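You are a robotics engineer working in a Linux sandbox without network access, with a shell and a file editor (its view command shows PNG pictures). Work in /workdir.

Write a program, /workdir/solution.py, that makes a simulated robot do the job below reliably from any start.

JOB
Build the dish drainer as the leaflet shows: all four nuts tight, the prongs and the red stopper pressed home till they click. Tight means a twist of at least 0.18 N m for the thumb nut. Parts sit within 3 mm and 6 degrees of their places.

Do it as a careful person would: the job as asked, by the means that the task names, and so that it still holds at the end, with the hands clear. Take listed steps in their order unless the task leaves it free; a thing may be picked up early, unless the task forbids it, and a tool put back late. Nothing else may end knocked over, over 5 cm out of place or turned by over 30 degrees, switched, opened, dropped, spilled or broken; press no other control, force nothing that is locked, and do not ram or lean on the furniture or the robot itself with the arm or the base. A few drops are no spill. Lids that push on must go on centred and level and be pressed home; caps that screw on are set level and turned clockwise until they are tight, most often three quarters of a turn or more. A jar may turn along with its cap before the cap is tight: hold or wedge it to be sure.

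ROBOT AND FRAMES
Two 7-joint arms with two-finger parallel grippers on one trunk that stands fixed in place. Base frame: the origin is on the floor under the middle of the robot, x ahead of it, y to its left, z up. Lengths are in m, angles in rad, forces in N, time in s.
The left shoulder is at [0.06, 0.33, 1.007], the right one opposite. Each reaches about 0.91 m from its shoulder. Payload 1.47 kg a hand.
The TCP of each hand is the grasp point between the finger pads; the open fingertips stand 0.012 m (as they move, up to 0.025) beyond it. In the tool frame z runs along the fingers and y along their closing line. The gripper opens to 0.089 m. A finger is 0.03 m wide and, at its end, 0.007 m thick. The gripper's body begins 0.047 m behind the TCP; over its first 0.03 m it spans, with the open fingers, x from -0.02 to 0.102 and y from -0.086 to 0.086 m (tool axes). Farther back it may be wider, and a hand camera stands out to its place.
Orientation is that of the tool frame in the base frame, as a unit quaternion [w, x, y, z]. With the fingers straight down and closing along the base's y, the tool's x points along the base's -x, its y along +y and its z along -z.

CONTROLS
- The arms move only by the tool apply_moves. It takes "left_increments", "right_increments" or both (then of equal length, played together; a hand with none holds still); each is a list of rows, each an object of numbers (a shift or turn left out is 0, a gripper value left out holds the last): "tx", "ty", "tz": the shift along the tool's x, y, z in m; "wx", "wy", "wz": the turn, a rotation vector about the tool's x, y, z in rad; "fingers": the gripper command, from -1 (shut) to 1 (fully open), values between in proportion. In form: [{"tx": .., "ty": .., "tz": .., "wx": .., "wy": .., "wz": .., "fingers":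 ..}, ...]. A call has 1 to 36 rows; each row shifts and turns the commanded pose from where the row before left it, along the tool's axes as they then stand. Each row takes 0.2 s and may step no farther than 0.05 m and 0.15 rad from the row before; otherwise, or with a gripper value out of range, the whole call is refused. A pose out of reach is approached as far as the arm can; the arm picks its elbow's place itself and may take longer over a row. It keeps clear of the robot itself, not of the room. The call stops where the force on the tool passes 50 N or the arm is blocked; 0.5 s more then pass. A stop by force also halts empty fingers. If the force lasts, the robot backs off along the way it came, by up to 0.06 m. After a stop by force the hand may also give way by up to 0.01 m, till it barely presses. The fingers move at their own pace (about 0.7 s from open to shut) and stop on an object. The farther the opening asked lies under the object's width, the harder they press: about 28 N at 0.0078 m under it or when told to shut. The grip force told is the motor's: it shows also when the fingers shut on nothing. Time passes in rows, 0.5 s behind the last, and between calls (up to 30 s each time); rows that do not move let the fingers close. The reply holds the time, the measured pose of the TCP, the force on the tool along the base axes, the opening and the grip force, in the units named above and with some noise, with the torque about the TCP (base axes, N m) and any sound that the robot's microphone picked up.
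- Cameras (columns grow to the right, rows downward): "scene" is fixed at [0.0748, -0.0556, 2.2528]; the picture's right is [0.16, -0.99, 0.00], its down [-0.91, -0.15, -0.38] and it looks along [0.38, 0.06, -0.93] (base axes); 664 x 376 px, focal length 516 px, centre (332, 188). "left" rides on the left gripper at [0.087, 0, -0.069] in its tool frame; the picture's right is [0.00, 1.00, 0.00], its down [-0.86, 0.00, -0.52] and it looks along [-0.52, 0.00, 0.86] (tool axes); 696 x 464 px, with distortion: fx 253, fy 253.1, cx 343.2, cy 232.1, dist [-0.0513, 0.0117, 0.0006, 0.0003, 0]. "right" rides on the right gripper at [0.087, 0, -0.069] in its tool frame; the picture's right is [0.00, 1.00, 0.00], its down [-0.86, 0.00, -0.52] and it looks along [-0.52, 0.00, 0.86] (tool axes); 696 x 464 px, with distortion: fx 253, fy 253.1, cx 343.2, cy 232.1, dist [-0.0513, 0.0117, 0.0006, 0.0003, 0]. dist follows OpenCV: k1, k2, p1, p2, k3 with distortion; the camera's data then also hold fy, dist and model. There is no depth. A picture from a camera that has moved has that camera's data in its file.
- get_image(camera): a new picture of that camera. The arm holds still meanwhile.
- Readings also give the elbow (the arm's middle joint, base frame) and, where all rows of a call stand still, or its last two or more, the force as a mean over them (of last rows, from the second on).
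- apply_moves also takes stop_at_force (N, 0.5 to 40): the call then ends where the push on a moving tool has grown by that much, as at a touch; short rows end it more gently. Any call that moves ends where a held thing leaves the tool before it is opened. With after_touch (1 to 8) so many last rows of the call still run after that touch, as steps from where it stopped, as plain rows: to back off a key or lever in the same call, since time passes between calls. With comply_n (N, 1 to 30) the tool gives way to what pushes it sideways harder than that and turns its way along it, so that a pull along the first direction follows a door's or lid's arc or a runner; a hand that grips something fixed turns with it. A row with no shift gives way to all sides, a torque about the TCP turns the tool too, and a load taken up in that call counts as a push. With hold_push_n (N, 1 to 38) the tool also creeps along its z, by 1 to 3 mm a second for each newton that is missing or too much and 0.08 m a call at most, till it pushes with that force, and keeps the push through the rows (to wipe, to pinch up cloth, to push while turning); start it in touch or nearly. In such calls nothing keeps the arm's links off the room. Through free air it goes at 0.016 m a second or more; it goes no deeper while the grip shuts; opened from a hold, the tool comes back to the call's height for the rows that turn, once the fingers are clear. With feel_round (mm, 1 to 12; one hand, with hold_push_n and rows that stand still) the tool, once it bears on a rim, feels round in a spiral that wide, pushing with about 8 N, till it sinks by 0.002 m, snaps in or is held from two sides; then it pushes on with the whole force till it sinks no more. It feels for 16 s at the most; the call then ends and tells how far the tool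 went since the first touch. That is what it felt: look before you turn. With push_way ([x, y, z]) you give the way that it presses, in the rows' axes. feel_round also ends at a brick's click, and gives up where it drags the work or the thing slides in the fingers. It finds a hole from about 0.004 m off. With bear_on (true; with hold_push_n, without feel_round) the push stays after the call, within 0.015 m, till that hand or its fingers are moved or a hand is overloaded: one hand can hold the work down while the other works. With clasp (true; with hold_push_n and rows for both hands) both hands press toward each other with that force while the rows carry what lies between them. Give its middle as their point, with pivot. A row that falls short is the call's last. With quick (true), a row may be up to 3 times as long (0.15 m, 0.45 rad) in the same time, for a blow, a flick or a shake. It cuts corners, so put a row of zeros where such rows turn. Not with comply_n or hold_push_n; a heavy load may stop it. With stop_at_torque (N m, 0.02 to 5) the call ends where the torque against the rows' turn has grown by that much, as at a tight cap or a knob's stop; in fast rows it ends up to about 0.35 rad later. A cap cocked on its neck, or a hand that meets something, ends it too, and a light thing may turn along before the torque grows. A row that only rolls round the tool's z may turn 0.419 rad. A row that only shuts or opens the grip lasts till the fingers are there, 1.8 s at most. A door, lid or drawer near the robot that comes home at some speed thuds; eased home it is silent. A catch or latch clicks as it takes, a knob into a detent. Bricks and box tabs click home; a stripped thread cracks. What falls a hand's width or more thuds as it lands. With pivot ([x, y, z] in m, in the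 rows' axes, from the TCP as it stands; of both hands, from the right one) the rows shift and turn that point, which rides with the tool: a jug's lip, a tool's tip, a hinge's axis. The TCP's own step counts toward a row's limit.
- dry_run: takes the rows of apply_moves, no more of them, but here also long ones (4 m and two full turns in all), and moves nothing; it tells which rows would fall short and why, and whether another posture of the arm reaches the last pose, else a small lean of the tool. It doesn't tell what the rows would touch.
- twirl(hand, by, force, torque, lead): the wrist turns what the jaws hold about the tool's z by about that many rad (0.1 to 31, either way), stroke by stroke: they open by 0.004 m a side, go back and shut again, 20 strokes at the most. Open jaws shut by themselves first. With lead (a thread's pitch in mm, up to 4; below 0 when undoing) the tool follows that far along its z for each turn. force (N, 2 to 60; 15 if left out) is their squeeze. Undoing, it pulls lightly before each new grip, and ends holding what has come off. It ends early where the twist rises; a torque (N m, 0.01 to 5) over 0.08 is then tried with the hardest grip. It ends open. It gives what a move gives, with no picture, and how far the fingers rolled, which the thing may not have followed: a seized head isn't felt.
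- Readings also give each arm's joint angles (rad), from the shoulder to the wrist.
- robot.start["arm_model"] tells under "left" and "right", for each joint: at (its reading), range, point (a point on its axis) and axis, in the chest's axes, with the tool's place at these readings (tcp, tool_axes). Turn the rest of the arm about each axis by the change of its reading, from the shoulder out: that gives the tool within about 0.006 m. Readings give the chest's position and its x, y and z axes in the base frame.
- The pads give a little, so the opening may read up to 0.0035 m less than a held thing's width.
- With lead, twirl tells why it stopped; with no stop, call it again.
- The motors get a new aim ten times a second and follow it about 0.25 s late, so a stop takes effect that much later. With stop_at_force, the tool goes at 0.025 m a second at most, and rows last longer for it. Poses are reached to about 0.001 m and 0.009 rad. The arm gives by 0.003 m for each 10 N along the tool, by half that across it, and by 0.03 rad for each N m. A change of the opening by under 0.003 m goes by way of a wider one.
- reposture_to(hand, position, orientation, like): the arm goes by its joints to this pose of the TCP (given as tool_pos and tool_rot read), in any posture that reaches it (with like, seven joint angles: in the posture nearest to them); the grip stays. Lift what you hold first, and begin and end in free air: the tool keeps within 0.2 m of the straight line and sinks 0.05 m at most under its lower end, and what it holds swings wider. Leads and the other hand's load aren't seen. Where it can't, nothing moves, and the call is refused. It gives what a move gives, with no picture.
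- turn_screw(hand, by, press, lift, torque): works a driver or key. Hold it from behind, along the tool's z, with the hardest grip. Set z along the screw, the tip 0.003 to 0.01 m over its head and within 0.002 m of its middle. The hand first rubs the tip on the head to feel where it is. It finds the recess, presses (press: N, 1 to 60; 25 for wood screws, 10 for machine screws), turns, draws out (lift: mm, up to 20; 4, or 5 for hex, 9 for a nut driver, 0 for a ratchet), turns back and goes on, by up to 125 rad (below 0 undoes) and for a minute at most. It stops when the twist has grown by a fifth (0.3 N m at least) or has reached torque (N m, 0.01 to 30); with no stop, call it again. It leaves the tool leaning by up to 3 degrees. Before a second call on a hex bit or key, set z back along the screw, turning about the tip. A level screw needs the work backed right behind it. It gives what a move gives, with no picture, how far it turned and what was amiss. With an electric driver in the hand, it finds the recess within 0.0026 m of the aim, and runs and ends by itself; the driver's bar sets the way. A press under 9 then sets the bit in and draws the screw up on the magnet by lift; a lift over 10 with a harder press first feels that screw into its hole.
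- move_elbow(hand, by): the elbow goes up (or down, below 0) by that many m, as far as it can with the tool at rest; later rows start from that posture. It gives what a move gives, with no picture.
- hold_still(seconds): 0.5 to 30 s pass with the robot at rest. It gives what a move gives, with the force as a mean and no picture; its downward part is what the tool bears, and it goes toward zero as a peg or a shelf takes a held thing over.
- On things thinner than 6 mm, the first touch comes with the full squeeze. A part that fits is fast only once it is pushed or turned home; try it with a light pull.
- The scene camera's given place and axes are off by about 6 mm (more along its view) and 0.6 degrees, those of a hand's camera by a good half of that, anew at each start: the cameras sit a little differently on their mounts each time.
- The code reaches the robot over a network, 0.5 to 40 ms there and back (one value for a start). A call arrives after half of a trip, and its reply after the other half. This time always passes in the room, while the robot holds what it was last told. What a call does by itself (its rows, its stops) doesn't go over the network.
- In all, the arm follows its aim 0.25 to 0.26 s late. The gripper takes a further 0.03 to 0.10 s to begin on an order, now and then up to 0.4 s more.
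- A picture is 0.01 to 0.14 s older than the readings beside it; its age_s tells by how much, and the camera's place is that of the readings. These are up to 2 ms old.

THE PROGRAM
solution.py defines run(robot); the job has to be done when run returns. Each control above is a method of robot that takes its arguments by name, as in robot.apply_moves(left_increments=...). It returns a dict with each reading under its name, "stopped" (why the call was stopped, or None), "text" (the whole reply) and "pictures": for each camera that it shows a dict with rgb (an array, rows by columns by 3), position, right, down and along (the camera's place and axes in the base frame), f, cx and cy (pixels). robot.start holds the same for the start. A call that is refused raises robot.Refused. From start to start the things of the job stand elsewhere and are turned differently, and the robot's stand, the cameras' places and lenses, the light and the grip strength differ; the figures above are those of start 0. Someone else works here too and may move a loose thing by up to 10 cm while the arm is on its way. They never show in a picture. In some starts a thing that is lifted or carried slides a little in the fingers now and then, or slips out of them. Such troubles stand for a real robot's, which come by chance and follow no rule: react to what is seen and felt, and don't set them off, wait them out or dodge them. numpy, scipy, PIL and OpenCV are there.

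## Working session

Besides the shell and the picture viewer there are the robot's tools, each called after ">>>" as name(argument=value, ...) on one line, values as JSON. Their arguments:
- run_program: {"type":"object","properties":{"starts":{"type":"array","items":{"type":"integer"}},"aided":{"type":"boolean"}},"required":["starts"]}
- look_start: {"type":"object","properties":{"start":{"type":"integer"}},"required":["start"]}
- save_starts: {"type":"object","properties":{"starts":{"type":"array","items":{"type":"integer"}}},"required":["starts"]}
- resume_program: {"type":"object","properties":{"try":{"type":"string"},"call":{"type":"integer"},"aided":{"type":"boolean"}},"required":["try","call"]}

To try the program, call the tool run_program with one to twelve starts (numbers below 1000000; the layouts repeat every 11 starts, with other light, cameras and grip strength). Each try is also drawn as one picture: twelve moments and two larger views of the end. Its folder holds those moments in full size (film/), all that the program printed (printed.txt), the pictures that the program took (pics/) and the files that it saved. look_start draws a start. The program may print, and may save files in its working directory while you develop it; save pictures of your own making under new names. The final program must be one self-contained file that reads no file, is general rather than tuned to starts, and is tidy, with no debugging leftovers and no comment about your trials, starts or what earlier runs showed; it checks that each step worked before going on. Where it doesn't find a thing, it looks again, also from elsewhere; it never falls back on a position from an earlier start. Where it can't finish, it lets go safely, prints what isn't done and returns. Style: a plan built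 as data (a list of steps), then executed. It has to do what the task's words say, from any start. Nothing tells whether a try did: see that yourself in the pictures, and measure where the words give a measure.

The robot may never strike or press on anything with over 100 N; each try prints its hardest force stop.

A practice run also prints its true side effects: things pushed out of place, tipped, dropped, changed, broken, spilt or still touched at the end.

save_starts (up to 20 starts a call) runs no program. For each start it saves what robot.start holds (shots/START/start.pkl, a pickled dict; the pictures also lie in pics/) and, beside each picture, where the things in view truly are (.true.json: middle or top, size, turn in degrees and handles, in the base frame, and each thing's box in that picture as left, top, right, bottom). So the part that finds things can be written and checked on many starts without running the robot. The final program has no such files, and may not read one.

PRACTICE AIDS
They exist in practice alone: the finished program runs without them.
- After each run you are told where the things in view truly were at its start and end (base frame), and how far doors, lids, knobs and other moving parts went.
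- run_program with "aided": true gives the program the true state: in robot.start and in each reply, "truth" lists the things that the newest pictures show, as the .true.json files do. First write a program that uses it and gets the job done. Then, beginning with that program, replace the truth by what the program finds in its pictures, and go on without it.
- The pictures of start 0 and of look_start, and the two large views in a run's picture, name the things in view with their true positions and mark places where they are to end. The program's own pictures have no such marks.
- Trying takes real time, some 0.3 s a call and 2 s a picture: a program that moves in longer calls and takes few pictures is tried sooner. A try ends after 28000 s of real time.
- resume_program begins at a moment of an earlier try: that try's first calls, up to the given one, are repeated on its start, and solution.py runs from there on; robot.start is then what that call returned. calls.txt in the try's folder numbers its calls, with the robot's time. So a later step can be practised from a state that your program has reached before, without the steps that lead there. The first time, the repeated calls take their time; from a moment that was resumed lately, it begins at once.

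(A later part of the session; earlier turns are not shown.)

```bash
cd /workdir; cat src/f_arm.py src/g_plan.py
```

```text
# ---------------------------------------------------------------------------- arms

UPPER_ARM, FOREARM, FOREARM_KINK = 0.298, 0.351, 0.22
WRIST_BEHIND, WRIST_ASIDE = 0.247, 0.076
WRIST_NEAREST, WRIST_FARTHEST = 0.175, 0.638
ROLL_LIMIT, TWIST_LIMIT, WALL_SPACE = 2.5, 0.35, 0.21
HEAVIEST_PART = 1.6


class Trouble(Exception):
    """A step went wrong in a way that a fresh attempt may mend."""


class Arm:
    """One arm with its gripper and camera. aim is the commanded pose, tool the measured one, wall the y of the wall."""

    def __init__(self, robot, side):
        self.robot, self.side, self.reply = robot, side, robot.start
        self.sign = 1 if side == "left" else -1
        self.shoulder = np.add(robot.start["chest position"], robot.start["arm_model"][side]["point"][0])
        self.rest = tool_pose([0.44, 0.39 * self.sign, TABLE + 0.3], 0.0)
        self.aim, self.wall = self.tool, -np.inf
        self.camera = Camera()
        self.sounds = ""

    def read(self, name):
        return np.array(self.reply[f"{self.side}_{name}"])

    @property
    def tool(self):
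        return pose(self.read("tool_pos"), Rotation.from_quat(np.roll(self.read("tool_rot"), -1)).as_rotvec())

    @property
    def opening(self):
        return float(self.read("width"))

    @property
    def clicked(self):
        return "snap" in self.sounds or "click" in self.sounds

    def holds(self, kind):
        return (kind.height if kind is RAIL else kind.width) - 3.5 * MM < self.opening < kind.width + 2.3 * MM

    def look(self):
        return View(self.robot.get_image(camera=self.side)["pictures"][self.side], self.camera, self.opening)

    def wrist(self, tool):
        """Where the wrist's middle joint is, seen from the shoulder."""
        line = tool[:3, 3] - WRIST_BEHIND * tool[:3, 2] - self.shoulder
        return line - WRIST_ASIDE * unit(line - line @ tool[:3, 2] * tool[:3, 2])

    def bearing(self, tool):
        x, y, _ = self.wrist(tool)
        return np.arctan2(y, x)

    def stretch(self, tool):
        return norm(self.wrist(tool))

    def elbow(self, tool):
        """Where the elbow is, seen from the shoulder."""
        wrist = self.wrist(tool)
        along = min((UPPER_ARM ** 2 + wrist @ wrist - FOREARM ** 2) / (2 * norm(wrist)), UPPER_ARM)
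        line = unit(wrist)
        return along * line + np.sqrt(max(UPPER_ARM ** 2 - along ** 2, 0)) * unit(UP - line[2] * line)

    def bend(self, tool):
        """The angle between forearm and tool, below 0 if the wrist is bent backward. Near 0, the arm flails."""
        slope = np.arcsin(unit(self.elbow(tool) - self.wrist(tool))[2]) + FOREARM_KINK
        along, aside, up = tool[:3, 2] @ (spin(self.bearing(tool)) @ pose(rotvec=(0, slope, 0)))[:3, :3]
        return np.copysign(np.arccos(along), 0.7 * abs(aside) - up)

    def roll(self, tool):
        """About how far the last joint stands from its middle."""
        x, y, _ = (tool[:3, 3] - self.shoulder) @ tool[:3, :3]
        return np.arctan2(y, x)

    def fold(self, tool):
        """How far the elbow stands behind the shoulder."""
        return max(-self.elbow(tool)[:2] @ unit(self.wrist(tool)[:2]), 0)

    def clears_wall(self, tool, spare=0.0):
        """Whether the arm keeps away from what hangs on the wall, even if its folded elbow swings out."""
        outermost = min(self.wrist(tool)[1] - spare, self.elbow(tool)[1] - 0.6 * self.fold(tool))
        return self.shoulder[1] + outermost > self.wall + WALL_SPACE

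    def reaches(self, tool):
        return (WRIST_NEAREST < self.stretch(tool) < WRIST_FARTHEST and abs(self.roll(tool)) < ROLL_LIMIT
                and self.sign * (tool[1, 3] + 0.1 * tool[1, 0]) > -0.12 - 0.25 * tool[0, 3]
                and self.sign * self.bearing(tool) > -1.0 and self.bend(tool) > -0.15 and self.clears_wall(tool))

    def at_ease(self, tool):
        return self.reaches(tool) and self.bend(tool) > 0.2 and self.fold(tool) < 0.09 and self.clears_wall(tool, 0.03)

    def strain(self, tool):
        stretch = self.stretch(tool)
        return 0.1 * self.roll(tool) ** 2 + 30 * max(stretch - 0.6, 0.23 - stretch, 0) + 15 * max(0.3 - self.bend(tool), 0)

    def between(self, start, goal, step=0.045):
        """Poses a row apart that lead to goal without winding up the wrist or leaving the arm's reach."""
        ends = []
        for tool in (start, goal):
            swing = unit(np.cross(tool[:3, 2], UP)) * (np.pi - tilt_of(tool))
            yaw, bearing = yaw_of(pose(rotvec=-swing) @ tool), self.bearing(tool)
            ends.append(np.r_[tool[:3, 3] - self.shoulder, swing, bearing + wrap(yaw - bearing)])
        change = ends[1] - ends[0]
        count = int(max(norm(change[:3]) / step, (norm(change[3:6]) + abs(change[6])) / 0.14)) + 1
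        nearest = min(norm(ends[0][:2]), norm(ends[1][:2]), 0.28)
        farthest, poses = max(self.stretch(start), self.stretch(goal), WRIST_FARTHEST - 10 * MM), []
        for state in np.linspace(*ends, count + 1)[1:]:
            state[0] = max(state[0], np.sqrt(max(nearest ** 2 - state[1] ** 2, 0)))
            tool = pose(state[:3] + self.shoulder, state[3:6]) @ tool_pose((0, 0, 0), state[6])
            poses.append(shift(*unit(self.wrist(tool)[:2]) * min(farthest - self.stretch(tool), 0)) @ tool)
        longest = norm(np.diff([tool[:3, 3] for tool in [start] + poses], axis=0)).max()
        return poses if longest < 0.049 else self.between(start, goal, 0.8 * step)

    def send(self, rows, aim, **options):
        """Plays rows that lead to aim, and tells whether they were stopped or fell short."""
        self.reply = self.robot.apply_moves(**{f"{self.side}_increments": rows}, **options)
        self.sounds += str(self.reply.get("heard", ""))
        short = bool(self.reply["stopped"]) or "out of reach" in self.reply["text"]
        self.aim = self.tool if short else aim
        if "left the tool" in str(self.reply["stopped"]) and self.opening < 2 * MM:
            raise Trouble("the load slipped out of the fingers")
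        return short

    def follow(self, poses, opening=None, **options):
        for first in range(0, len(poses), 36):
            rows, aim = [], self.aim
            for goal in poses[first:first + 36]:
                change, aim = inverse(aim) @ goal, goal
                values = np.r_[change[:3, 3], rotvec_of(change)].round(7).tolist()
                rows.append(dict(zip(("tx", "ty", "tz", "wx", "wy", "wz"), values)))
            if opening is not None:
                rows[0].update(fingers_row(opening))
            if self.send(rows, aim, **options):
                return True
        return False

    def go(self, goal, opening=None):
        """Moves through free air."""
        for _ in range(4):
            short = self.follow(self.between(self.aim, goal) + [goal], opening)
            if not short or norm(difference(goal, self.tool) * [1, 1, 1, 0.1, 0.1, 0.1]) < 5 * MM:
                return
            if self.reply["stopped"]:
                break
        raise Trouble(f"the {self.side} arm fell short: {self.reply['stopped'] or 'out of reach'}")

    def settle(self, goal, heights=(5 * MM, 2.5 * MM, 0.0)):
        """Comes down on goal in small steps, each of which takes out most of the remaining error."""
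        for height in heights:
            error = difference(shift(z=height) @ goal, self.tool) * [0.8, 0.8, 1, 0.8, 0.8, 0.8]
            self.follow(self.between(self.aim, nudged(self.aim, error)))

    def feel(self, goal, force, step=2 * MM):
        """Moves slowly toward goal and tells whether something pushed back on the way."""
        return self.follow(self.between(self.aim, goal, step), stop_at_force=force)

    def descend(self, goal):
        """Moves down through air that ought to be free."""
        if self.feel(goal, 8, 10 * MM) and norm(difference(goal, self.tool)[:3]) > 4 * MM:
            raise Trouble(f"the {self.side} hand was stopped on its way down")

    def pull(self, height):
        """Rises gently and tells whether the load came free, with nothing else hanging on it."""
        goal = shift(z=height) @ self.aim
        if all(self.feel(goal, 3.5, 3 * MM) for _ in range(3)):
            return False
        for _ in range(4):
            if self.read("force")[2] > -HEAVIEST_PART:
                return True
            self.send([{}] * 3, self.aim)
        return False

    def twist(self, angle, step=0.4, **options):
        """Rolls the tool clockwise about its own axis and tells whether that was stopped."""
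        count = int(abs(angle) / step) + 1
        return self.follow([self.aim @ spin(angle * (row + 1) / count) for row in range(count)], **options)

    def grip(self, opening):
        self.send([fingers_row(opening)], self.aim)

    def untwist(self):
        """Turns the upper arm back toward the plane of the arm, or the elbow would swing out sideways."""
        joints = self.read("joint angles")
        if abs(joints[2]) < TWIST_LIMIT - 1.2 * self.fold(self.tool):
            return
        joints[[0, 2]] = -self.sign * self.bearing(self.tool), 0.0
        try:
            self.reply = self.robot.reposture_to(hand=self.side, position=self.read("tool_pos").tolist(),
                                                 orientation=self.read("tool_rot").tolist(), like=joints.tolist())
        except self.robot.Refused:
            return
        self.aim = self.tool


def fingers_row(opening):
    return {"fingers": float(np.clip(2 * opening / FULLY_OPEN - 1, -1, 1))}


# ---------------------------------------------------------------------------- choosing grips and ways

CARRY_HEIGHT = TABLE + 0.125
RELEASE_GAP = 5 * MM
FLUTE = np.pi / 6
Carry = namedtuple("Carry", "cost arm thing grip opening target")


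def lattice(corners, spacing):
    """Points on the faces of a block whose corners are ordered as box() orders them."""
    block = corners.reshape(2, 2, 2, 3)
    for axis in range(3):
        count = int(norm(np.diff(block, axis=axis)).max() / spacing) + 2
        block = np.linspace(block.take(0, axis), block.take(1, axis), count, axis=axis)
    surface = np.ones(block.shape[:3], bool)
    surface[1:-1, 1:-1, 1:-1] = False
    return block[surface]


@lru_cache(maxsize=64)
def gripper_points(opening):
    """Points on the fingers, the gripper's body, the camera and the wrist, in tool axes."""
    fingers = finger_blocks(opening)
    body = [box((-38, 38), (-66, 66), (-150, -58)) * MM, box((38, 120), (-25, 25), (-110, -54)) * MM]
    return np.vstack([lattice(block, 4 * MM) for block in fingers[:4]]
                     + [lattice(block, 9 * MM) for block in fingers[4:] + body]
                     + [lattice(box((-50, 50), (-50, 50), (-300, -150)) * MM, 30 * MM)])


def raised(tool, points):
    """The tool's pose, lifted until these points on it pass over everything that stands on the table."""
    return shift(z=max(0.0, CARRY_HEIGHT - apply(tool, points)[:, 2].min())) @ tool


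def backed_off(tool, height):
    """The tool's pose, lifted by height in the plane of the finger pads."""
    way = UP - tool[2, 1] * tool[:3, 1]
    return shift(*height * way / way[2]) @ tool


def best_turn(world, obstacles, arm, kind, frame, grip, opening):
    """Of the turns that leave a part at frame looking the same, the one that suits the grip best, and its cost."""
    best, first = (np.inf, None), 0.0 if kind.period else np.arctan2(-frame[2, 0], frame[2, 1])
    swept = np.vstack([gripper_points(opening), gripper_points(kind.width + 4 * MM)])
    for turn in first + np.arange(0, 2 * np.pi - 0.01, kind.period or np.pi / 12):
        tool = frame @ spin(turn) @ grip
        high = shift(z=CARRY_HEIGHT - frame[2, 3]) @ tool
        if tool[2, 2] < -0.3 and abs(tool[2, 1]) < (0.75 if kind is RAIL else 0.6) and arm.reaches(tool) and arm.reaches(high):
            room = world.room(obstacles, apply(tool, swept))
            cost = (np.inf, 8, 3, 1, 0.3, 0)[room] + max(arm.strain(tool), arm.strain(high))
            best = min(best, (cost, spin(turn)), key=lambda option: option[0])
    return best


def plan_carry(world, arms, thing, target, obstacles=None):
    """The easiest way for one arm to take a thing to target, or None. grip is the tool's pose in the thing's frame."""
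    kind, best = thing.kind, None
    obstacles = world.obstacles([thing]) if obstacles is None else obstacles
    options = [(effort + extra, grip, kind.width + 2 * gap)
               for effort, grip in kind.grips(thing.fallen) for extra, gap in ((0, kind.gap), (1.5, kind.gap / 2))]
    for (effort, grip, opening), arm in product(sorted(options, key=lambda option: option[0]), arms):
        if best and effort > best.cost:
            break
        taking, take = best_turn(world, obstacles, arm, kind, thing.frame, grip, opening)
        if take is None:
            continue
        leaving, leave = best_turn(world, obstacles, arm, kind, target, grip, kind.width + 2 * RELEASE_GAP)
        if leave is not None and (best is None or effort + taking + leaving < best.cost):
            best = Carry(effort + taking + leaving, arm, thing, take @ grip, opening, target @ leave @ inverse(take))
    return best


def free_places(world, thing, near, keep_out=()):
    """Poses where a thing can stand with room around it, the nearest to the given point first."""
    heights = world.heights([thing])
    taken = ((heights > world.floor + 1 * MM) | (world.table == 0)).astype(np.uint8)
    for corners in keep_out:
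        world.paint(taken, corners, 1)
    room = cv2.distanceTransform(1 - taken, cv2.DIST_L2, 3) * world.grid.cell
    spots = box(np.arange(0.25, 0.8, 0.02), np.arange(-0.5, 0.5, 0.02), [TABLE])
    places = []
    for spot in spots[np.argsort(norm(spots[:, :2] - near[:2]))]:
        for yaw in (0, np.pi / 2) if thing.kind.period else (0,):
            place = upright((*spot[:2], world.floor_at(spot) + 4 * MM), yaw)
            spare = world.grid.read(room, apply(place, thing.kind.inside)).min()
            if spare > 30 * MM and all(norm(spot - other[:3, 3]) > 0.05 for other in places):
                places.append(place)
    return places


def plan_move(world, arms, thing, near, keep_out=(), onward=None):
    """A carry that stands a thing on a free place, from which it can be taken to onward if that is given, or None.

    If a fallen thing can't be stood up in one go, it is laid where it can; a rail is left to tip onto its foot."""
    kind, obstacles, places = thing.kind, world.obstacles([thing]), free_places(world, thing, near, keep_out)[:25]
    stages = [(place, onward) for place in places]
    if thing.fallen:
        lying = Thing(kind, pose(rotvec=(min(tilt_of(thing.frame), 0.76 if kind is RAIL else 1.6), 0, 0)))
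        rest = shift(*-lying.middle[:2], -lying.bottom) @ lying.frame
        stages += [(place @ spin(yaw) @ rest, None if kind is RAIL else place)
                   for place in places[:12] for yaw in np.arange(0, 6, kind.period or np.pi / 4)]
    options = []
    for place, goal in stages:
        first = plan_carry(world, arms, thing, place, obstacles)
        second = first and (first if goal is None else plan_carry(world, arms, Thing(kind, place), goal, obstacles))
        if second:
            options.append((first.cost + second.cost, first))
            if options[-1][0] < 8 or len(options) == 12:
                break
    return min(options, key=lambda option: option[0], default=(0, None))[1]


def plan_strokes(world, arm, nut):
    """The widest range of yaws, in whole flutes, through which the arm can turn a nut: where it starts, and its size."""
    obstacles, points = world.obstacles([nut]), gripper_points(NUT.width + 2 * RELEASE_GAP)
    centre = nut.position + (4.5 * MM + fingertip(NUT.width)) * UP
    best, run = (0.0, 0), 0
    for yaw in arm.bearing(tool_pose(centre, 0)) + FLUTE * np.arange(-4.5, 5):
        tool = tool_pose(centre, yaw)
        free = arm.reaches(shift(z=0.04) @ tool) and world.room(obstacles, apply(tool, points)) >= 4
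        run = run + 1 if free else 0
        if run - 1 > best[1]:
            best = yaw, run - 1
    return tool_pose(centre, best[0]), best[1] * FLUTE


def plan_hoop_grip(world, arms, hoop, busy):
    """An arm, and a grip in the hoop's frame, that has the pads upright on both sides of the hoop's bar."""
    obstacles = world.obstacles([thing for thing in world.parts if thing.kind is HOOP])
    bar, options = shift(z=HOOP.top), []
    for arm, lean in product(arms, HOOP.leans):
        grip = tool_pose((0, 0, 0), 0, lean) @ shift(z=5.5 * MM - fingertip(HOOP.width))
        cost, turn = best_turn(world, obstacles, arm, HOOP, hoop.frame @ bar, grip, HOOP.width + 2 * RELEASE_GAP)
        if turn is not None:
            options.append((cost + 5 * abs(lean) + (arm is not busy), arm, bar @ turn @ grip))
    if not options:
        raise Trouble("no hand can get at the hoop")
    return min(options, key=lambda option: option[0])[1:]


def within_reach(arms, base, spare):
    """Whether an upright hand reaches every stud and rail of a base at this pose."""
    spots = apply(base, [(x, y, 0.11) for x, y in np.vstack([BASE.studs, BASE.rails])])
    return all(any(arm.stretch(tool_pose(spot, 0)) < WRIST_FARTHEST - spare for arm in arms) for spot in spots)


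def plan_drag(world, arms):
    """Where the base has to stand to be within reach, as far as there is room."""
    frame, rim = world.base.frame, BASE.edges[0]
    while not within_reach(arms, frame, 6 * MM):
        nearer = shift(x=-5 * MM) @ frame
        if world.grid.read(world.ground, apply(nearer, rim)).max() > TABLE + 1 * MM \
                or not world.grid.read(world.table, apply(nearer, 0.78 * rim)).all():
            break
        frame = nearer
    return frame


def plan_rim_grip(world, arms, goal, opening):
    """An arm, and a grip on the base's near rim in the base's frame, that can slide the base to goal."""
    obstacles, options = world.obstacles(), []
    out = min(circle(4), key=lambda side: world.base.frame[0, :3] @ side)
    for offset in np.arange(-0.09, 0.1, 0.015):
        point = out * (np.r_[BASE.half, 0] - 1.5 * MM) + offset * np.cross(UP, out) + (11 * MM + fingertip(0.004)) * UP
        for side in (-1, 1):
            grip = tool_pose(point, np.arctan2(out[1], out[0]) + side * np.pi / 2)
            room = world.room(obstacles, apply(world.base.frame @ grip, gripper_points(opening)))
            options += [(10 * abs(offset) - room, arm, grip) for arm in arms if room
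                        and all(arm.reaches(shift(z=0.11) @ frame @ grip) for frame in (world.base.frame, goal))]
    if not options:
        raise Trouble("no hand can get at the base's rim")
    return min(options, key=lambda option: option[0])[1:]
```

```bash
cd /workdir; cat src/h_job.py
```

```text
# ---------------------------------------------------------------------------- the work

SURVEY = [(0.38, 0.36, 0.0, 0.35), (0.52, 0.34, 1.5, 0.45), (0.64, 0.33, 0.0, 0.5), (0.55, 0.22, -1.5, 0.2)]
FROM_ABOVE = [(-1.5, 0.1, 0.3), (-0.5, 0.55, 0.3), (0.5, 0.2, 0.3), (1.5, 0.4, 0.3)]
FROM_ASIDE = [(2.2, -0.3, 0.24), (0.75, -0.2, 0.22), (-0.75, -0.2, 0.22), (-2.2, -0.3, 0.24)]
PECKS = np.vstack([np.zeros((2, 3)), 1.5 * MM * circle(6), 3 * MM * circle(10)])
SLIDES = [pose((x * MM, 0, z * MM), (0, turn, 0)) for x in (-7, 0, 7) for z in (-7, 0, 7) for turn in (-0.14, 0, 0.14)]
SLIDE_SPREAD = np.array([5 * MM, 0.7 * MM, 5 * MM, 0.02, 0.1, 0.003])
BASE_FITS = [(0.4 * BASE.spread, (4, 3, 2, 2), 0.8),
             (np.array([2 * MM, 2 * MM, 2 * MM, 0.01, 0.01, 0.02]), (6, 5, 4, 3, 2, 2), 0.6),
             (2 * BASE.spread, (16, 14, 12, 10) + WIDE_REACHES, BASE.least_match)]
TOUCH_FORCE, WEDGE_TORQUE, WEDGED_LEAN, LEAN_LIMIT = 4, 0.1, 0.027, 0.045
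SEATING_TORQUE, TIGHT_TORQUES = 0.1, (0.25, 0.3)


class Builder:
    """Carries out the steps.

    busy is the arm at work, load the thing in its hand, hold that thing's pose in the tool's frame and origin the
    pose it was taken from. doubts are places that need another look, misses those where a thing didn't show."""

    def __init__(self, robot):
        self.arms = [Arm(robot, "left"), Arm(robot, "right")]
        self.world, self.doubts, self.misses = World(), [], []
        self.busy = self.load = self.hold = self.origin = None

    # ------------------------------------------------------------------------ moving

    def bulk(self, arm):
        """Points on the hand and on what it holds, in tool axes."""
        points = gripper_points(round(arm.opening, 2))
        return points if self.load is None else np.vstack([points, apply(self.hold, np.vstack(self.load.kind.pieces))])

    def rise(self, arm):
        lift = raised(arm.aim, self.bulk(arm))[2, 3] - arm.aim[2, 3]
        if lift > 3 * MM:
            arm.go(shift(z=lift) @ arm.aim if self.load else backed_off(arm.aim, lift))

    def travel(self, arm, goal, opening=None):
        """Goes up and across to above goal, round the leaflet if need be, once the other arm is out of the way."""
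        if self.busy not in (arm, None):
            self.travel(self.busy, self.busy.rest)
        self.busy = arm
        points = self.bulk(arm) if opening is None else np.vstack([self.bulk(arm), gripper_points(opening)])
        start, end, obstacles = raised(arm.aim, points), raised(goal, points), self.world.obstacles([self.load])
        for back in np.arange(0, 0.4, 0.05):
            limit = max(start[0, 3], end[0, 3]) - back
            stops = [start] + [shift(x=limit - tool[0, 3]) @ tool for tool in (start, end) if tool[0, 3] > limit] + [end]
            way = [tool for pair in zip(stops, stops[1:]) for tool in arm.between(*pair)]
            rooms = [self.world.room(obstacles, apply(tool, points)) for tool in way]
            if min(rooms) >= min(rooms[0], rooms[-1]):
                break
        self.rise(arm)
        for stop in stops[1:]:
            stride = 3 if max(arm.fold(arm.aim), arm.fold(stop)) > 0.06 else 6
            for tool in arm.between(arm.aim, stop)[::-stride][::-1]:
                arm.untwist()
                arm.go(raised(tool, points), opening)
        arm.untwist()

    def withdraw(self):
        if self.busy:
            self.travel(self.busy, self.busy.rest)
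        self.busy = None

    # ------------------------------------------------------------------------ looking

    def look_over_table(self, arm):
        views = []
        for x, y, yaw, lean in SURVEY:
            self.travel(arm, tool_pose((x, y * arm.sign, TABLE + 0.33), yaw * arm.sign, lean), FULLY_OPEN)
            views.append(arm.look())
        return views

    def look_around(self, point, sides, arm=None):
        """Pictures of a point from sides given as turn, lean and distance, or from as near as the arm can safely get."""
        arm = arm or max(self.arms, key=lambda arm: arm.sign * point[1] + 0.15 * (arm is self.busy))
        obstacles, views = self.world.obstacles(), []
        for turn, lean, distance in sides:
            tool = tool_pose(point, arm.bearing(tool_pose(point, 0)) + turn * arm.sign, lean)
            tool = tool @ shift(*-apply(CAMERA_IN_TOOL, (0, -0.25 * distance, distance)))
            tool = raised(tool, gripper_points(FULLY_OPEN))
            retreat = ((0.48, 0.33 * arm.sign, TABLE + 0.2) - tool[:3, 3]) / 12
            for _ in range(12):
                if arm.at_ease(tool) and self.world.room(obstacles, apply(tool, gripper_points(FULLY_OPEN))) == len(MARGINS):
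                    self.travel(arm, tool, FULLY_OPEN)
                    views.append(arm.look())
                    break
                tool = shift(*retreat) @ tool
        return views

    def find_base(self, views, cameras=()):
        """Searches the views for the base, and calibrates the given cameras on it."""
        options = []
        for thing in sweep(BASE, views, WORK_AREA, TABLE, 4):
            for camera in cameras:
                camera.mount = np.eye(4)
            fit(thing, views, reaches=(8, 8, 6, 6, 4, 3, 2), cameras=cameras)
            options.append((thing, [camera.mount for camera in cameras]))
        base, mounts = max(options, key=lambda option: option[0].match, default=(None, []))
        if base is None or base.match < BASE.least_match:
            raise Trouble("the base wasn't found")
        for camera, mount in zip(cameras, mounts):
            camera.mount = mount
        self.world.base = base
        self.world.move_base(base.frame)

    def check_base(self, view):
        """Follows the base if it has shifted a little."""
        world = self.world
        hidden_by = [thing for thing in world.parts if thing.seat is not None or thing is self.load]
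        best = Thing(BASE, world.base.frame)
        for spread, reaches, enough in BASE_FITS:
            base = fit(Thing(BASE, world.base.frame), [view], spread, None, reaches, hidden_by)
            best = base if base.match > best.match + 0.05 else best
            if best.match > enough:
                world.move_base(upright((*best.position[:2], TABLE), yaw_of(best.frame)))
                return
        world.base.match = 0.0
        raise Trouble("the base isn't where it was")

    def check_load(self, arm, view):
        """Measures how the load sits in the fingers."""
        thing, kind, tool = self.load, self.load.kind, arm.tool
        if not arm.holds(kind):
            raise Trouble(f"the {kind.name} slipped out of the fingers")
        pads, thing.frame = tool @ shift(z=12 * MM), tool @ self.hold
        sighting = fit(Thing(kind, thing.frame), [view], kind.play, pads, (6, 4, 3, 2, 2))
        if sighting.match < 0.75 and not kind.small:
            slid = max((fit(Thing(kind, pads @ slide @ inverse(pads) @ thing.frame), [view], SLIDE_SPREAD, pads, WIDE_REACHES)
                        for slide in SLIDES), key=lambda option: option.match)
            sighting = slid if slid.match > sighting.match + 0.2 else sighting
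        moved, self.hold = norm(sighting.middle - thing.middle), inverse(tool) @ sighting.frame
        thing.frame = sighting.frame
        if sighting.match < 0.4 or kind.small and moved > 3 * MM:
            raise Trouble(f"the {kind.name} slid in the fingers")

    def lose(self, thing):
        """Forgets a thing, so that it is looked for anew."""
        self.world.parts.remove(thing)
        self.doubts.append(np.r_[thing.middle[:2], TABLE])

    def relocate(self, thing, view):
        """Makes sure that a loose thing is still where it was, unless it has proved hard to see there."""
        sighting = sighted(thing, [view])
        if sighting.match > thing.kind.least_match:
            thing.frame = sighting.frame
        elif all(norm(thing.middle - point) > 4 * MM for point in self.misses):
            self.misses.append(thing.middle)
            self.lose(thing)
            raise Trouble(f"the {thing.kind.name} isn't where it was")

    def confirm(self, things, views):
        """Makes sure that things sit in their seats; looks from more sides before it doubts that."""
        for sides in ([], FROM_ABOVE, FROM_ASIDE):
            for view in self.look_around(things[0].middle, sides)[::-1] or views:
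                self.check_base(view)
                things = [thing for thing in things if not shows_seated(thing, view)]
            if not things:
                return
        for thing in things:
            self.lose(thing)
        raise Trouble(f"a {things[0].kind.name} isn't in its place")

    # ------------------------------------------------------------------------ taking and putting

    def pick_up(self, carry):
        """Comes down on a thing in two stages, making sure at each that it is still there, and grips it."""
        arm, thing, world = carry.arm, carry.thing, self.world
        self.travel(arm, backed_off(thing.frame @ carry.grip, 30 * MM), carry.opening)
        self.relocate(thing, arm.look())
        tool = thing.frame @ carry.grip
        over = np.vstack(thing.pieces)[:, 2].max() + 8 * MM - apply(tool, gripper_points(carry.opening))[:, 2].min()
        arm.descend(backed_off(tool, over))
        self.relocate(thing, arm.look())
        tool = thing.frame @ carry.grip
        arm.settle(backed_off(tool, over - 4 * MM), [0])
        if arm.feel(backed_off(arm.aim, tool[2, 3] - arm.tool[2, 3]), TOUCH_FORCE + 1, 4 * MM) \
                and arm.tool[2, 3] > tool[2, 3] + 3 * MM:
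            for finger in finger_blocks(carry.opening)[:2]:
                world.note_bump(apply(arm.tool, finger[:4]))
            self.lose(thing)
            raise Trouble(f"the fingers met something beside the {thing.kind.name}")
        arm.grip(0.0)
        if not arm.holds(thing.kind):
            arm.grip(carry.opening)
            self.lose(thing)
            raise Trouble(f"the fingers missed the {thing.kind.name}")
        self.load, self.hold, self.origin = thing, inverse(arm.tool) @ thing.frame, thing.frame
        self.hold[1, 3] -= (self.hold @ carry.grip)[1, 3]
        if not arm.pull(30 * MM):
            raise Trouble(f"the {thing.kind.name} didn't come free")

    def let_go(self, arm):
        self.load.frame = arm.tool @ self.hold
        arm.grip(self.load.kind.width + 2 * RELEASE_GAP)
        self.load = None

    def set_down(self, arm, place):
        """Lowers the load on a place; a hoop is worked back into its holder."""
        thing = self.load
        if thing.kind is HOOP:
            place = shift(z=-10 * MM) @ upright(apply(place, 10 * MM * UP), yaw_of(place))
        tool = place @ inverse(self.hold)
        self.travel(arm, tool)
        arm.descend(shift(z=35 * MM) @ tool)
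        for offset in PECKS:
            arm.settle(shift(*offset + 25 * MM * UP) @ tool)
            arm.feel(shift(z=-40 * MM) @ arm.aim, TOUCH_FORCE, 3 * MM)
            if thing.kind is not HOOP or arm.tool[2, 3] < tool[2, 3] + 6 * MM:
                break
        self.let_go(arm)
        self.rise(arm)
        thing.examined, thing.match = False, min(thing.match, 0.7)
        if thing.kind is not HOOP and not thing.fallen:
            thing.frame = upright((*thing.position[:2], self.world.floor_at(thing.position)), yaw_of(thing.frame))

    def move_aside(self, thing, near, keep_out=(), onward=None):
        """Puts a thing on a free place, and tells whether there was a way to."""
        carry = plan_move(self.world, self.arms, thing, near, keep_out, onward)
        if carry:
            self.pick_up(carry)
            self.origin = carry.target
            self.set_down(carry.arm, carry.target)
        return bool(carry)

    def make_way(self, thing, target):
        """Moves a neighbour that keeps the hands from a thing, or else stands the thing where it is handier."""
        world = self.world
        for other in world.parts:
            if other.seat is None and other.kind is not HOOP and 0 < norm(other.position - thing.position) < 0.2 \
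                    and not thing.fallen and plan_carry(world, self.arms, thing, target, world.obstacles([thing, other])):
                return self.move_aside(other, other.position, [thing.position + 0.16 * circle(12)])
        return thing.kind is not HOOP and self.move_aside(thing, (thing.position + (0.45, 0, 0)) / 2, onward=target)

    def gather(self, kind):
        """The loose parts of a kind, after a search if there are none and a closer look at any that is unclear."""
        world = self.world
        if not world.loose(kind):
            world.update([view for arm in self.arms for view in self.look_over_table(arm)], WORK_AREA)
        for side in (0, 0.3, -0.3):
            if not world.loose(kind):
                world.update(self.look_around(world.base.position + (0, side, 0), FROM_ABOVE + FROM_ASIDE), WORK_AREA)
        for thing in world.loose(kind):
            if not thing.examined and (thing.match < kind.sure_match or thing.fallen):
                views = self.look_around(thing.middle, FROM_ASIDE + FROM_ABOVE[:1])
                thing.examined, thing.match = True, 0.0
                world.update(views, around(thing.middle, 0.15), [kind])
        return world.loose(kind)

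    def choose(self, kind, seat):
        """Plans to bring a part to its seat: one that already lies there or on the base, or else the handiest."""
        world = self.world
        target = Thing(kind, world.base.frame @ seat)
        for _ in range(5):
            things = self.gather(kind)
            if not things:
                raise Trouble(f"no loose {kind.name} was found")
            things = [thing for thing in things if thing.overlaps(target)] \
                or [thing for thing in things if thing.overlaps(world.base)] or things
            carries = [plan_carry(world, self.arms, thing, target.frame) for thing in things if not thing.fallen]
            if any(carries):
                return min(filter(None, carries), key=lambda carry: carry.cost)
            if not any(self.make_way(thing, target.frame) for thing in things):
                break
        raise Trouble(f"no hand can bring a {kind.name} to its place")

    def insert(self, arm, seat):
        """Lines the load up over its seat by sight and lowers it by touch; tries close by if it meets the edge."""
        kind, world = self.load.kind, self.world
        mount = Thing(SOCKETS, world.base.frame)

        def goal(height):
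            return mount.frame @ shift(z=height) @ seat @ inverse(self.hold)

        def height():
            return (apply(inverse(mount.frame @ seat) @ arm.tool @ self.hold, kind.inside) - kind.inside)[:, 2].max()

        def line_up():
            view = arm.look()
            self.check_load(arm, view)
            self.check_base(view)
            mount.frame = world.base.frame
            if kind is HOOP:
                fit(mount, [view], reaches=(3, 2, 2), hidden_by=[thing for thing in world.parts if thing.kind is HOOP])

        def home():
            return arm.clicked if kind.clicks else height() < kind.slack

        self.travel(arm, goal(0))
        line_up()
        arm.descend(goal(kind.entry + 11 * MM))
        arm.sounds = ""
        for offset in PECKS:
            line_up()
            arm.settle(shift(*offset) @ goal(kind.entry + 3 * MM))
            if not arm.feel(shift(z=-height() - 14 * MM) @ arm.aim, TOUCH_FORCE):
                raise Trouble(f"the {kind.name} met nothing at its place")
            if kind.press and height() < kind.entry - 2.5 * MM and not home():
                arm.feel(shift(z=-height() - 14 * MM) @ arm.aim, kind.press, 1.5 * MM)
            if home() and height() > 10 * MM:
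                self.check_load(arm, arm.look())
            if home() and arm.holds(kind):
                return
            if not arm.pull(kind.entry + 11 * MM - height()):
                break
        raise Trouble(f"the {kind.name} wouldn't go into its place")

    def free_hand(self):
        """After a trouble, puts the load back or else down, and lifts the open hand clear."""
        arm, thing = self.busy, self.load
        if thing and arm.holds(thing.kind):
            place, self.origin = self.origin, None
            if place is not None and arm.pull(20 * MM):
                self.set_down(arm, place)
                return
            arm.feel(shift(z=TABLE - (arm.tool @ self.hold)[2, 3]) @ arm.aim, TOUCH_FORCE, 5 * MM)
        if thing:
            self.let_go(arm)
            self.lose(thing)
        elif arm and arm.read("finger_force") > 5:
            arm.grip(arm.opening + 2 * RELEASE_GAP)
        if arm:
            self.rise(arm)

    def recover(self):
        """Frees the hand, and looks again wherever something was amiss."""
        world = self.world
        self.free_hand()
        if world.base and not world.base.match:
            self.find_base(self.look_around(world.base.position, FROM_ABOVE + FROM_ASIDE))
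        while self.doubts:
            point = self.doubts.pop()
            self.doubts = [other for other in self.doubts if norm(other - point) > 0.1]
            views = self.look_around(point, FROM_ABOVE + FROM_ASIDE)
            world.check_seats(views)
            world.update(views, around(point, 0.3))

    # ------------------------------------------------------------------------ the steps; each passes over what is done

    def survey(self):
        """Looks the table over with both hands, calibrates their cameras on the base and finds the parts."""
        world, views = self.world, []
        if world.parts:
            return
        self.withdraw()
        cameras = [arm.camera for arm in self.arms]
        for arm in self.arms:
            inward = spin(-arm.sign * max(arm.sign * arm.bearing(arm.aim) + 0.1, 0))
            ahead = shift(*arm.shoulder) @ inward @ shift(*-arm.shoulder) @ arm.aim
            arm.go(shift(z=arm.rest[2, 3] - ahead[2, 3]) @ ahead, FULLY_OPEN)
            arm.go(arm.rest)
        for arm in self.arms:
            views += self.look_over_table(arm)
            balance_colours(arm.camera, views[-len(SURVEY):])
        self.find_base(views, cameras)
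        leaflets = [thing for thing in sweep(LEAFLET, views, WORK_AREA, TABLE, 8) if abs(yaw_of(thing.frame)) < 1]
        if not leaflets:
            raise Trouble("the leaflet wasn't found")
        world.leaflet = fit(leaflets[0], views)
        for arm in self.arms[::-1]:
            views += self.look_around(world.base.position, FROM_ABOVE + FROM_ASIDE, arm)
        fit(world.base, views, reaches=WIDE_REACHES, cameras=cameras)
        for kinds in ([RAIL], PARTS):
            world.parts = []
            world.update(views, WORK_AREA, kinds)
            world.map_table(views)
        for arm in self.arms:
            arm.wall = world.wall

    def draw_near(self):
        """Slides the base nearer by its rim if its far studs are out of an upright hand's reach."""
        world = self.world
        if all(world.seated(seat) and world.seated(seat).tight for seat in SEATS[NUT]) \
                or within_reach(self.arms, world.base.frame, 2 * MM):
            return
        goal = Thing(BASE, plan_drag(world, self.arms))
        if norm(goal.position - world.base.position) < 4 * MM:
            return
        for thing in [thing for thing in world.parts if thing.seat is None]:
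            if max(cv2.pointPolygonTest(goal.footprint, corner.tolist(), True) for corner in thing.footprint) > -0.02:
                if not self.move_aside(thing, thing.position, [goal.footprint]):
                    raise Trouble(f"a {thing.kind.name} is in the base's way")
        opening = 22 * MM
        arm, grip = plan_rim_grip(world, self.arms, goal.frame, opening)
        self.travel(arm, world.base.frame @ grip, opening)
        self.check_base(arm.look())
        arm.descend(shift(z=20 * MM) @ world.base.frame @ grip)
        if arm.feel(world.base.frame @ grip, TOUCH_FORCE + 1, 4 * MM):
            raise Trouble("the fingers met something beside the base's rim")
        arm.grip(0.0)
        arm.feel(shift(*goal.position - world.base.position) @ arm.aim, 15, 5 * MM)
        world.move_base(shift(*(arm.tool[:2, 3] - (world.base.frame @ grip)[:2, 3])) @ world.base.frame)
        arm.grip(opening)
        self.rise(arm)
        self.check_base(arm.look())
        if world.base.position[0] > goal.position[0] + 8 * MM:
            raise Trouble("the base didn't follow the hand")

    def fit_part(self, kind, seat):
        """Brings a part to its seat. A hoop is left leaning back, which makes room for the fingers at the next one."""
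        world = self.world
        if world.seated(seat):
            return
        carry = self.choose(kind, seat)
        turned_seat = inverse(world.base.frame) @ carry.target
        self.pick_up(carry)
        self.insert(carry.arm, turned_seat)
        self.let_go(carry.arm)
        carry.thing.seat = seat
        if kind is HOOP:
            carry.arm.feel(shift(*-13 * MM * world.base.frame[:3, 0]) @ carry.arm.aim, TOUCH_FORCE - 1, 3 * MM)
        self.rise(carry.arm)
        self.confirm([carry.thing], [carry.arm.look()])

    def tighten(self, seat):
        """Runs a nut down stroke by stroke until it bears each of the test torques."""
        world, opening = self.world, NUT.width + 2 * RELEASE_GAP
        nut = world.seated(seat)
        if nut.tight:
            return
        arm = max(self.arms, key=lambda arm: plan_strokes(world, arm, nut)[1] + 0.6 * (arm is self.busy))
        start, stroke = plan_strokes(world, arm, nut)
        if not stroke:
            raise Trouble("no hand has room to turn the nut")
        grip = inverse(nut.frame) @ start
        self.travel(arm, start, opening)
        self.check_base(arm.look())
        arm.descend(shift(z=28 * MM) @ nut.frame @ grip)
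        arm.settle(nut.frame @ grip, np.array([22, 12, 6, 3, 0]) * MM)
        start, turned, tests = arm.aim, 0.0, None
        while tests != []:
            arm.grip(0.0)
            if not arm.holds(NUT) or turned > 20 * np.pi:
                self.lose(nut)
                raise Trouble("the nut doesn't run down its stud")
            before = arm.roll(arm.tool)
            if tests is None:
                tests = list(TIGHT_TORQUES) if arm.twist(stroke, stop_at_torque=SEATING_TORQUE) else None
            else:
                tests = tests[1:] if arm.twist(min(stroke, 2 * FLUTE), 0.04, stop_at_torque=tests[0]) else None
            angle = before - arm.roll(arm.tool)
            turned += angle
            arm.grip(opening)
            if tests != []:
                arm.twist(-angle)
                arm.go(start)
        self.rise(arm)
        self.confirm([nut], [arm.look()])
        nut.tight = True

    def wedge(self, hoop):
        """Stands a hoop upright and turns it between loose fingers till its legs wedge in their wide holes."""
        bar = HOOP.top * UP
        arm, grip = plan_hoop_grip(self.world, self.arms, hoop, self.busy)
        self.travel(arm, hoop.frame @ grip, HOOP.width + 2 * RELEASE_GAP)
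        self.confirm([hoop], [arm.look()])
        if tilt_of(hoop.slant) < WEDGED_LEAN:
            return
        aside = shift(*apply(hoop.frame @ hoop.slant, bar)[:2] - apply(hoop.frame, bar)[:2])
        self.travel(arm, aside @ hoop.frame @ grip, HOOP.width + 2 * RELEASE_GAP)
        if arm.feel(aside @ hoop.frame @ grip, TOUCH_FORCE, 5 * MM) and arm.tool[2, 3] > (hoop.frame @ grip)[2, 3] + 3 * MM:
            arm.feel(aside @ arm.aim, TOUCH_FORCE)
            raise Trouble("the next hoop leant in the fingers' way")
        arm.follow(arm.between(arm.aim, shift(z=2 * MM) @ hoop.frame @ grip, 4 * MM), 8 * MM)
        arm.settle(hoop.frame @ grip, [0])
        centre = shift(*apply(arm.aim @ inverse(grip), bar))
        arm.follow([centre @ spin(angle) @ inverse(centre) @ arm.aim for angle in np.r_[0.04, 0.08:0.23:0.008]],
                   stop_at_torque=WEDGE_TORQUE)
        arm.grip(HOOP.width + 2 * RELEASE_GAP)
        self.rise(arm)
        self.confirm([hoop], [arm.look()])

    def straighten(self, seat):
        hoop = self.world.seated(seat)
        for _ in range(3):
            if tilt_of(hoop.slant) > WEDGED_LEAN:
                self.wedge(hoop)
        if tilt_of(hoop.slant) > LEAN_LIMIT:
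            raise Trouble("the hoop still leans")

    def inspect(self):
        """Makes sure that every part still sits in its place."""
        self.confirm(list(self.world.parts), [])
        if any(tilt_of(self.world.seated(seat).slant) > LEAN_LIMIT for seat in SEATS[HOOP]):
            raise Trouble("a hoop leans")


# ---------------------------------------------------------------------------- the plan

Step = namedtuple("Step", "label action arguments")
ATTEMPTS = 8


def assembly_plan():
    steps = [Step("finding the parts", Builder.survey, ()), Step("bringing the base within reach", Builder.draw_near, ())]
    for kind, seats in SEATS.items():
        for number, seat in enumerate(seats, 1):
            name = f"{kind.name} {number} of {len(seats)}"
            steps.append(Step(f"fitting {name}", Builder.fit_part, (kind, seat)))
            if kind is NUT:
                steps.append(Step(f"tightening {name}", Builder.tighten, (seat,)))
    straightening = [Step(f"straightening hoop {number}", Builder.straighten, (seat,))
                     for number, seat in enumerate(SEATS[HOOP], 1)][::-1]
    return [*steps, *straightening, Step("checking the drainer", Builder.inspect, ()),
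            Step("taking the hands away", Builder.withdraw, ())]


def run(robot):
    """Works through the plan; after a trouble it recovers and begins again with the first step that isn't done."""
    builder, plan, troubles = Builder(robot), assembly_plan(), Counter()
    number = 0
    while troubles[number] < ATTEMPTS:
        try:
            builder.recover()
            for number, step in enumerate(plan):
                step.action(builder, *step.arguments)
            print("The dish drainer is built.")
            return
        except (Trouble, robot.Refused) as trouble:
            print(f"Trouble in {plan[number].label}: {trouble}")
            troubles[number] += 1
    for action in (builder.free_hand, builder.free_hand, builder.withdraw):
        with suppress(Trouble, robot.Refused):
            action()
    print("Not done: " + ", ".join(step.label for step in plan[number:]))
```

```bash
cd /workdir; mkdir -p bak/c9; cp src/*.py bak/c9/; cat dev/t12b.py; cat dev/harness.py; cat dev/flake.py
```

```text
from fake import *
for st in sys.argv[1:]:
    t0=time.time(); R,B=simbuilder('018_start'+st); W=B.world
    R.tag='survey'
    for a in B.arms: B.look_over_table(a)
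    R.tag='around'
    for a in B.arms[::-1]: B.look_around(W.base.position,FROM_ABOVE,a)
    R.tag='examine'
    for k in (STOPPER,GREEN_CUP,PINK_CUP): B.out.append('v%d'%len(B.look_around(W.loose(k)[0].middle,FROM_ABOVE+FROM_ASIDE)))
    goal=plan_drag(W,B.arms)
    class Stop(Exception): pass
    def cb(v): raise Stop
    B.check_base=cb
    try: B.draw_near()
    except Stop: W.move_base(goal); B.out.append('drag')
    for s in assembly_plan()[2:-8]:
      try:
        if s.action is Builder.fit_part:
            c=B.choose(*s.arguments); B.pick_up(c); B.set_down(c.arm,c.target,False); c.thing.seat=s.arguments[1]
        elif s.action is Builder.tighten:
            nut=W.seated(*s.arguments); a=max(B.arms,key=lambda arm: plan_strokes(W, arm, nut)[1] + 0.6 * (arm is B.busy)); p,r=plan_strokes(W,a,nut); B.visit(a,p); B.out[-1]+='t%d'%round(r/FLUTE)
        else:
            h=W.seated(*s.arguments); a,g=plan_hoop_grip(W,B.arms,h,B.busy); B.visit(a,h.frame@g); B.out[-1]+=a.side[0]+('%.0f'%(10*g[2,0]) if abs(g[2,0])>.01 else '')
      except (Trouble,AttributeError) as e: B.out.append('FAIL '+str(e))
    print(st,*B.out,*report(R,B),"%ds"%(time.time()-t0),flush=True); print("   W",*B.worst)

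# ---- dev harness
import time as _time, traceback as _tb, pickle as _pk
np.set_printoptions(precision=1,suppress=True,linewidth=220)
_LOG=open('log.txt','w'); _T0=_time.time()
import builtins as _bi
def log(*a): _bi.print(*a,file=_LOG,flush=True)
class _Spy:
    def __init__(s,r): s.r=r; s.start=r.start; s.Refused=r.Refused; s.n=0; s.truth=r.start.get('truth')
    def __getattr__(s,name):
        f=getattr(s.r,name)
        def g(**k):
            try: r=f(**k)
            except s.r.Refused as e:
                log('   REFUSED',name,e); raise
            s.n+=1
            if r.get('truth'): s.truth=r['truth']
            if name=='get_image': log('   #%d pic'%s.n,k['camera']); r['pictures'][k['camera']]['n']=s.n; return r
            if name=='dry_run': return r
            side=k.get('hand') or ('left' if 'left_increments' in k else 'right')
            ex={a:v for a,v in r.items() if not a.startswith(('left_','right_','chest','stop')) and a not in('text','time','truth','pictures') and 'allow' not in a}
            o={a:v for a,v in k.items() if 'incre' not in a and a!='hand'}
            log('   #%d'%s.n,side[0],name[:5],len(k.get(side+'_increments',())),'t',r['time'],np.array(r[side+'_tool_pos'])*1000,'F',r[side+'_force'],'Tz',r[side+'_wrist_torque'][2],'w %.1f'%(r[side+'_width']*1000),r[side+'_finger_force'],'j',np.array(r[side+'_joint angles'])[[0,2,4,6]],o or '',('STOP '+r['stopped'][:110]) if r['stopped'] else '',ex or '')
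            return r
        return g
_run=run
def run(robot):
    global SPY
    SPY=_Spy(robot)
    try: _run(SPY)
    except Exception: log(_tb.format_exc()); print('CRASH',_tb.format_exc()[-300:])
    log('real',_time.time()-_T0)

def print(*a): log('PRINT #%d'%SPY.n,*a); _bi.print('#%d'%SPY.n,a[0].replace('Trouble in ','').replace('fitting ','').replace('the ','')[:60] if len(a)==1 else a)
import sys as _sys
_fit=fit
def _draw(v,t,hid):
    m=cv2.resize(np.clip(v.rgb*1.25,0,255).astype(np.uint8),None,fx=2,fy=2,interpolation=cv2.INTER_CUBIC); c=v.clear(hid)
    for ch,P,N in t.kind.outlines(v,t.frame):
        uv=v.project(P); f,s,ok=find_edges(v.rgb@np.float32(ch),c,uv,N,2)
        for (a,b),g,o in zip((uv+.5)*2-.5,(s>6)&(abs(f)<1),ok):
            if o: cv2.circle(m,(int(round(a)),int(round(b))),1,(0,255,0) if g else (255,0,255),-1)
    cv2.imwrite('d%04d_%s.jpg'%(SPY.n,t.kind.name[:4].strip()),m[...,::-1])
def fit(thing,views,*a,**k):
    f0=thing.frame.copy(); r=_fit(thing,views,*a,**k); who=_sys._getframe(1).f_code.co_name
    if who not in ('spot','<listcomp>','<genexpr>','shows_seated'):
        ref=views[0].tool if 'load' in who else np.eye(4)
        log('  fit',who,thing.kind.name,'m%.2f'%thing.match,difference(inverse(ref)@thing.frame,inverse(ref)@f0)*1000,thing.position*1000)
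        if len(views)==1 and thing.match<0.7 and who!='shows_seated': _draw(views[0],thing,())
    return r
def _wrap(cls,name,after=None):
    f=getattr(cls,name)
    def g(self,*a,**k):
        n0=SPY.n
        if cls is Builder and not after: log('>',name,*[(x.thing.kind.name,x.arm.side,x.thing.position*1000,'cost %.1f lean %.2f'%(x.cost,np.arcsin(x.grip[2,0]))) if isinstance(x,Carry) else x.name for x in a if isinstance(x,(Carry,Kind))])
        r=f(self,*a,**k)
        if after and (cls is World or SPY.n>n0): after(self,r,*a)
        return r
    setattr(cls,name,g)
def _state(B,r,*a):
    W=B.world
    if SPY.truth: log('  truth',[(t['name'][-5:],(apply(inverse(W.base.frame),t['centre'])*1000).round().astype(int).tolist(),round(t['yaw']-np.degrees(yaw_of(W.base.frame))),t['tilt']) for t in SPY.truth if 'centre' in t and a and norm(apply(inverse(W.base.frame),t['centre'])[:2]-a[-1][:2,3])<0.012])
    _pk.dump(dict(maps=(W.table,W.floor,W.ground) if not a else None,base=W.base.frame,leaflet=W.leaflet.frame,parts=[(PARTS.index(t.kind),t.frame,t.seat,t.match) for t in W.parts],cams=[(x.camera.mount,x.camera.balance) for x in B.arms],busy=B.busy and B.busy.side),open('s%04d.pkl'%SPY.n,'wb'))
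for _n in ('survey','draw_near','fit_part','tighten','straighten'): _wrap(Builder,_n,_state)
for _n in ('pick_up','set_down','insert','recover','look_around','look_over_table'): _wrap(Builder,_n)
_wrap(World,'spot',lambda W,r,kind,*a: log('  spot',kind.name,*['%s T%d s%.2f m%.2f'%(t.position*1000,np.degrees(tilt_of(t.frame)),t.score,t.match) for t in r]))

_NAMES={'rail':'rail','hoop':'hoop','nut':'nut','green cup':'cup','pink cup':'cup','prong':'prong','stopper':'stopper'}
def _inhand(B,r,arm,*a):
    t=B.load; c=apply(t.frame,[0,0,t.kind.height/2])
    ts=[x for x in SPY.truth or [] if _NAMES[t.kind.name] in x['name'] and 'centre' in x and norm(c-x['centre'])<0.05]
    if ts: log('  inhand',t.kind.name,'err(tool)',(np.array(ts[0]['centre'])-c)@arm.tool[:3,:3]*1000,'tilt',ts[0]['tilt'],'est %.1f'%np.degrees(tilt_of(t.frame)))
_cl=Builder.check_load
def _g(B,arm,*a):
    h=B.hold
    try: _cl(B,arm,*a)
    finally:
        d=difference(B.hold,h)*1000
        if norm(d[:3])>2.5 or norm(d[3:])>40: log('  SLIDE',B.load.kind.name,d)
        _inhand(B,0,arm)
Builder.check_load=_g

def _truths(B):
    W=B.world
    return [(t['name'][-4:].strip(),(apply(inverse(W.base.frame),t['centre'])*1000).round().astype(int).tolist(),t['tilt']) for t in SPY.truth or [] if 'centre' in t]
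_wrap(Builder,'inspect',lambda B,r: log('  FINAL',_truths(B)))
_wrap(Builder,'recover',lambda B,r: (log('  SEEN',[(t['name'][-4:],t['centre'],t['tilt']) for t in SPY.truth or [] if 'centre' in t and t['tilt']>4]),B.world.leaflet and _state(B,r)))
_ss=shows_seated
def shows_seated(t,v):
    r=_ss(t,v); s=_fit(Thing(t.kind,t.frame@t.slant),[v],SEAT_SPREAD*0.1)
    log('  seated',t.kind.name,r,'m%.2f'%s.match,difference(t.slant,pose())*1000); return r
import ast,builtins,sys
src=open(sys.argv[1]).read(); t=ast.parse(src)
stored={n.id for n in ast.walk(t) if isinstance(n,ast.Name) and isinstance(n.ctx,ast.Store)}|{n.name for n in ast.walk(t) if isinstance(n,(ast.FunctionDef,ast.ClassDef,ast.ExceptHandler))}|{n.arg for n in ast.walk(t) if isinstance(n,ast.arg)}|{a.asname or a.name for n in ast.walk(t) if isinstance(n,(ast.Import,ast.ImportFrom)) for a in n.names}
loaded={n.id for n in ast.walk(t) if isinstance(n,ast.Name) and isinstance(n.ctx,ast.Load)}; attrs={n.attr for n in ast.walk(t) if isinstance(n,ast.Attribute) and isinstance(n.ctx,ast.Load)}
sattrs={n.attr for n in ast.walk(t) if isinstance(n,ast.Attribute) and isinstance(n.ctx,ast.Store)}
print('undefined',loaded-stored-set(dir(builtins))); print('unused',(stored|sattrs)-loaded-attrs-{None,'_','__init__','run'})
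import numpy,cv2; from scipy.spatial.transform import Rotation
known=set().union(*map(dir,(numpy,numpy.ndarray,numpy.linalg,numpy.random,numpy.random.Generator,cv2,Rotation,list,dict,str,set)))
print('attrs?',attrs-stored-sattrs-known); print('long lines',[i+1 for i,l in enumerate(src.split('\n')) if len(l)>125])
```

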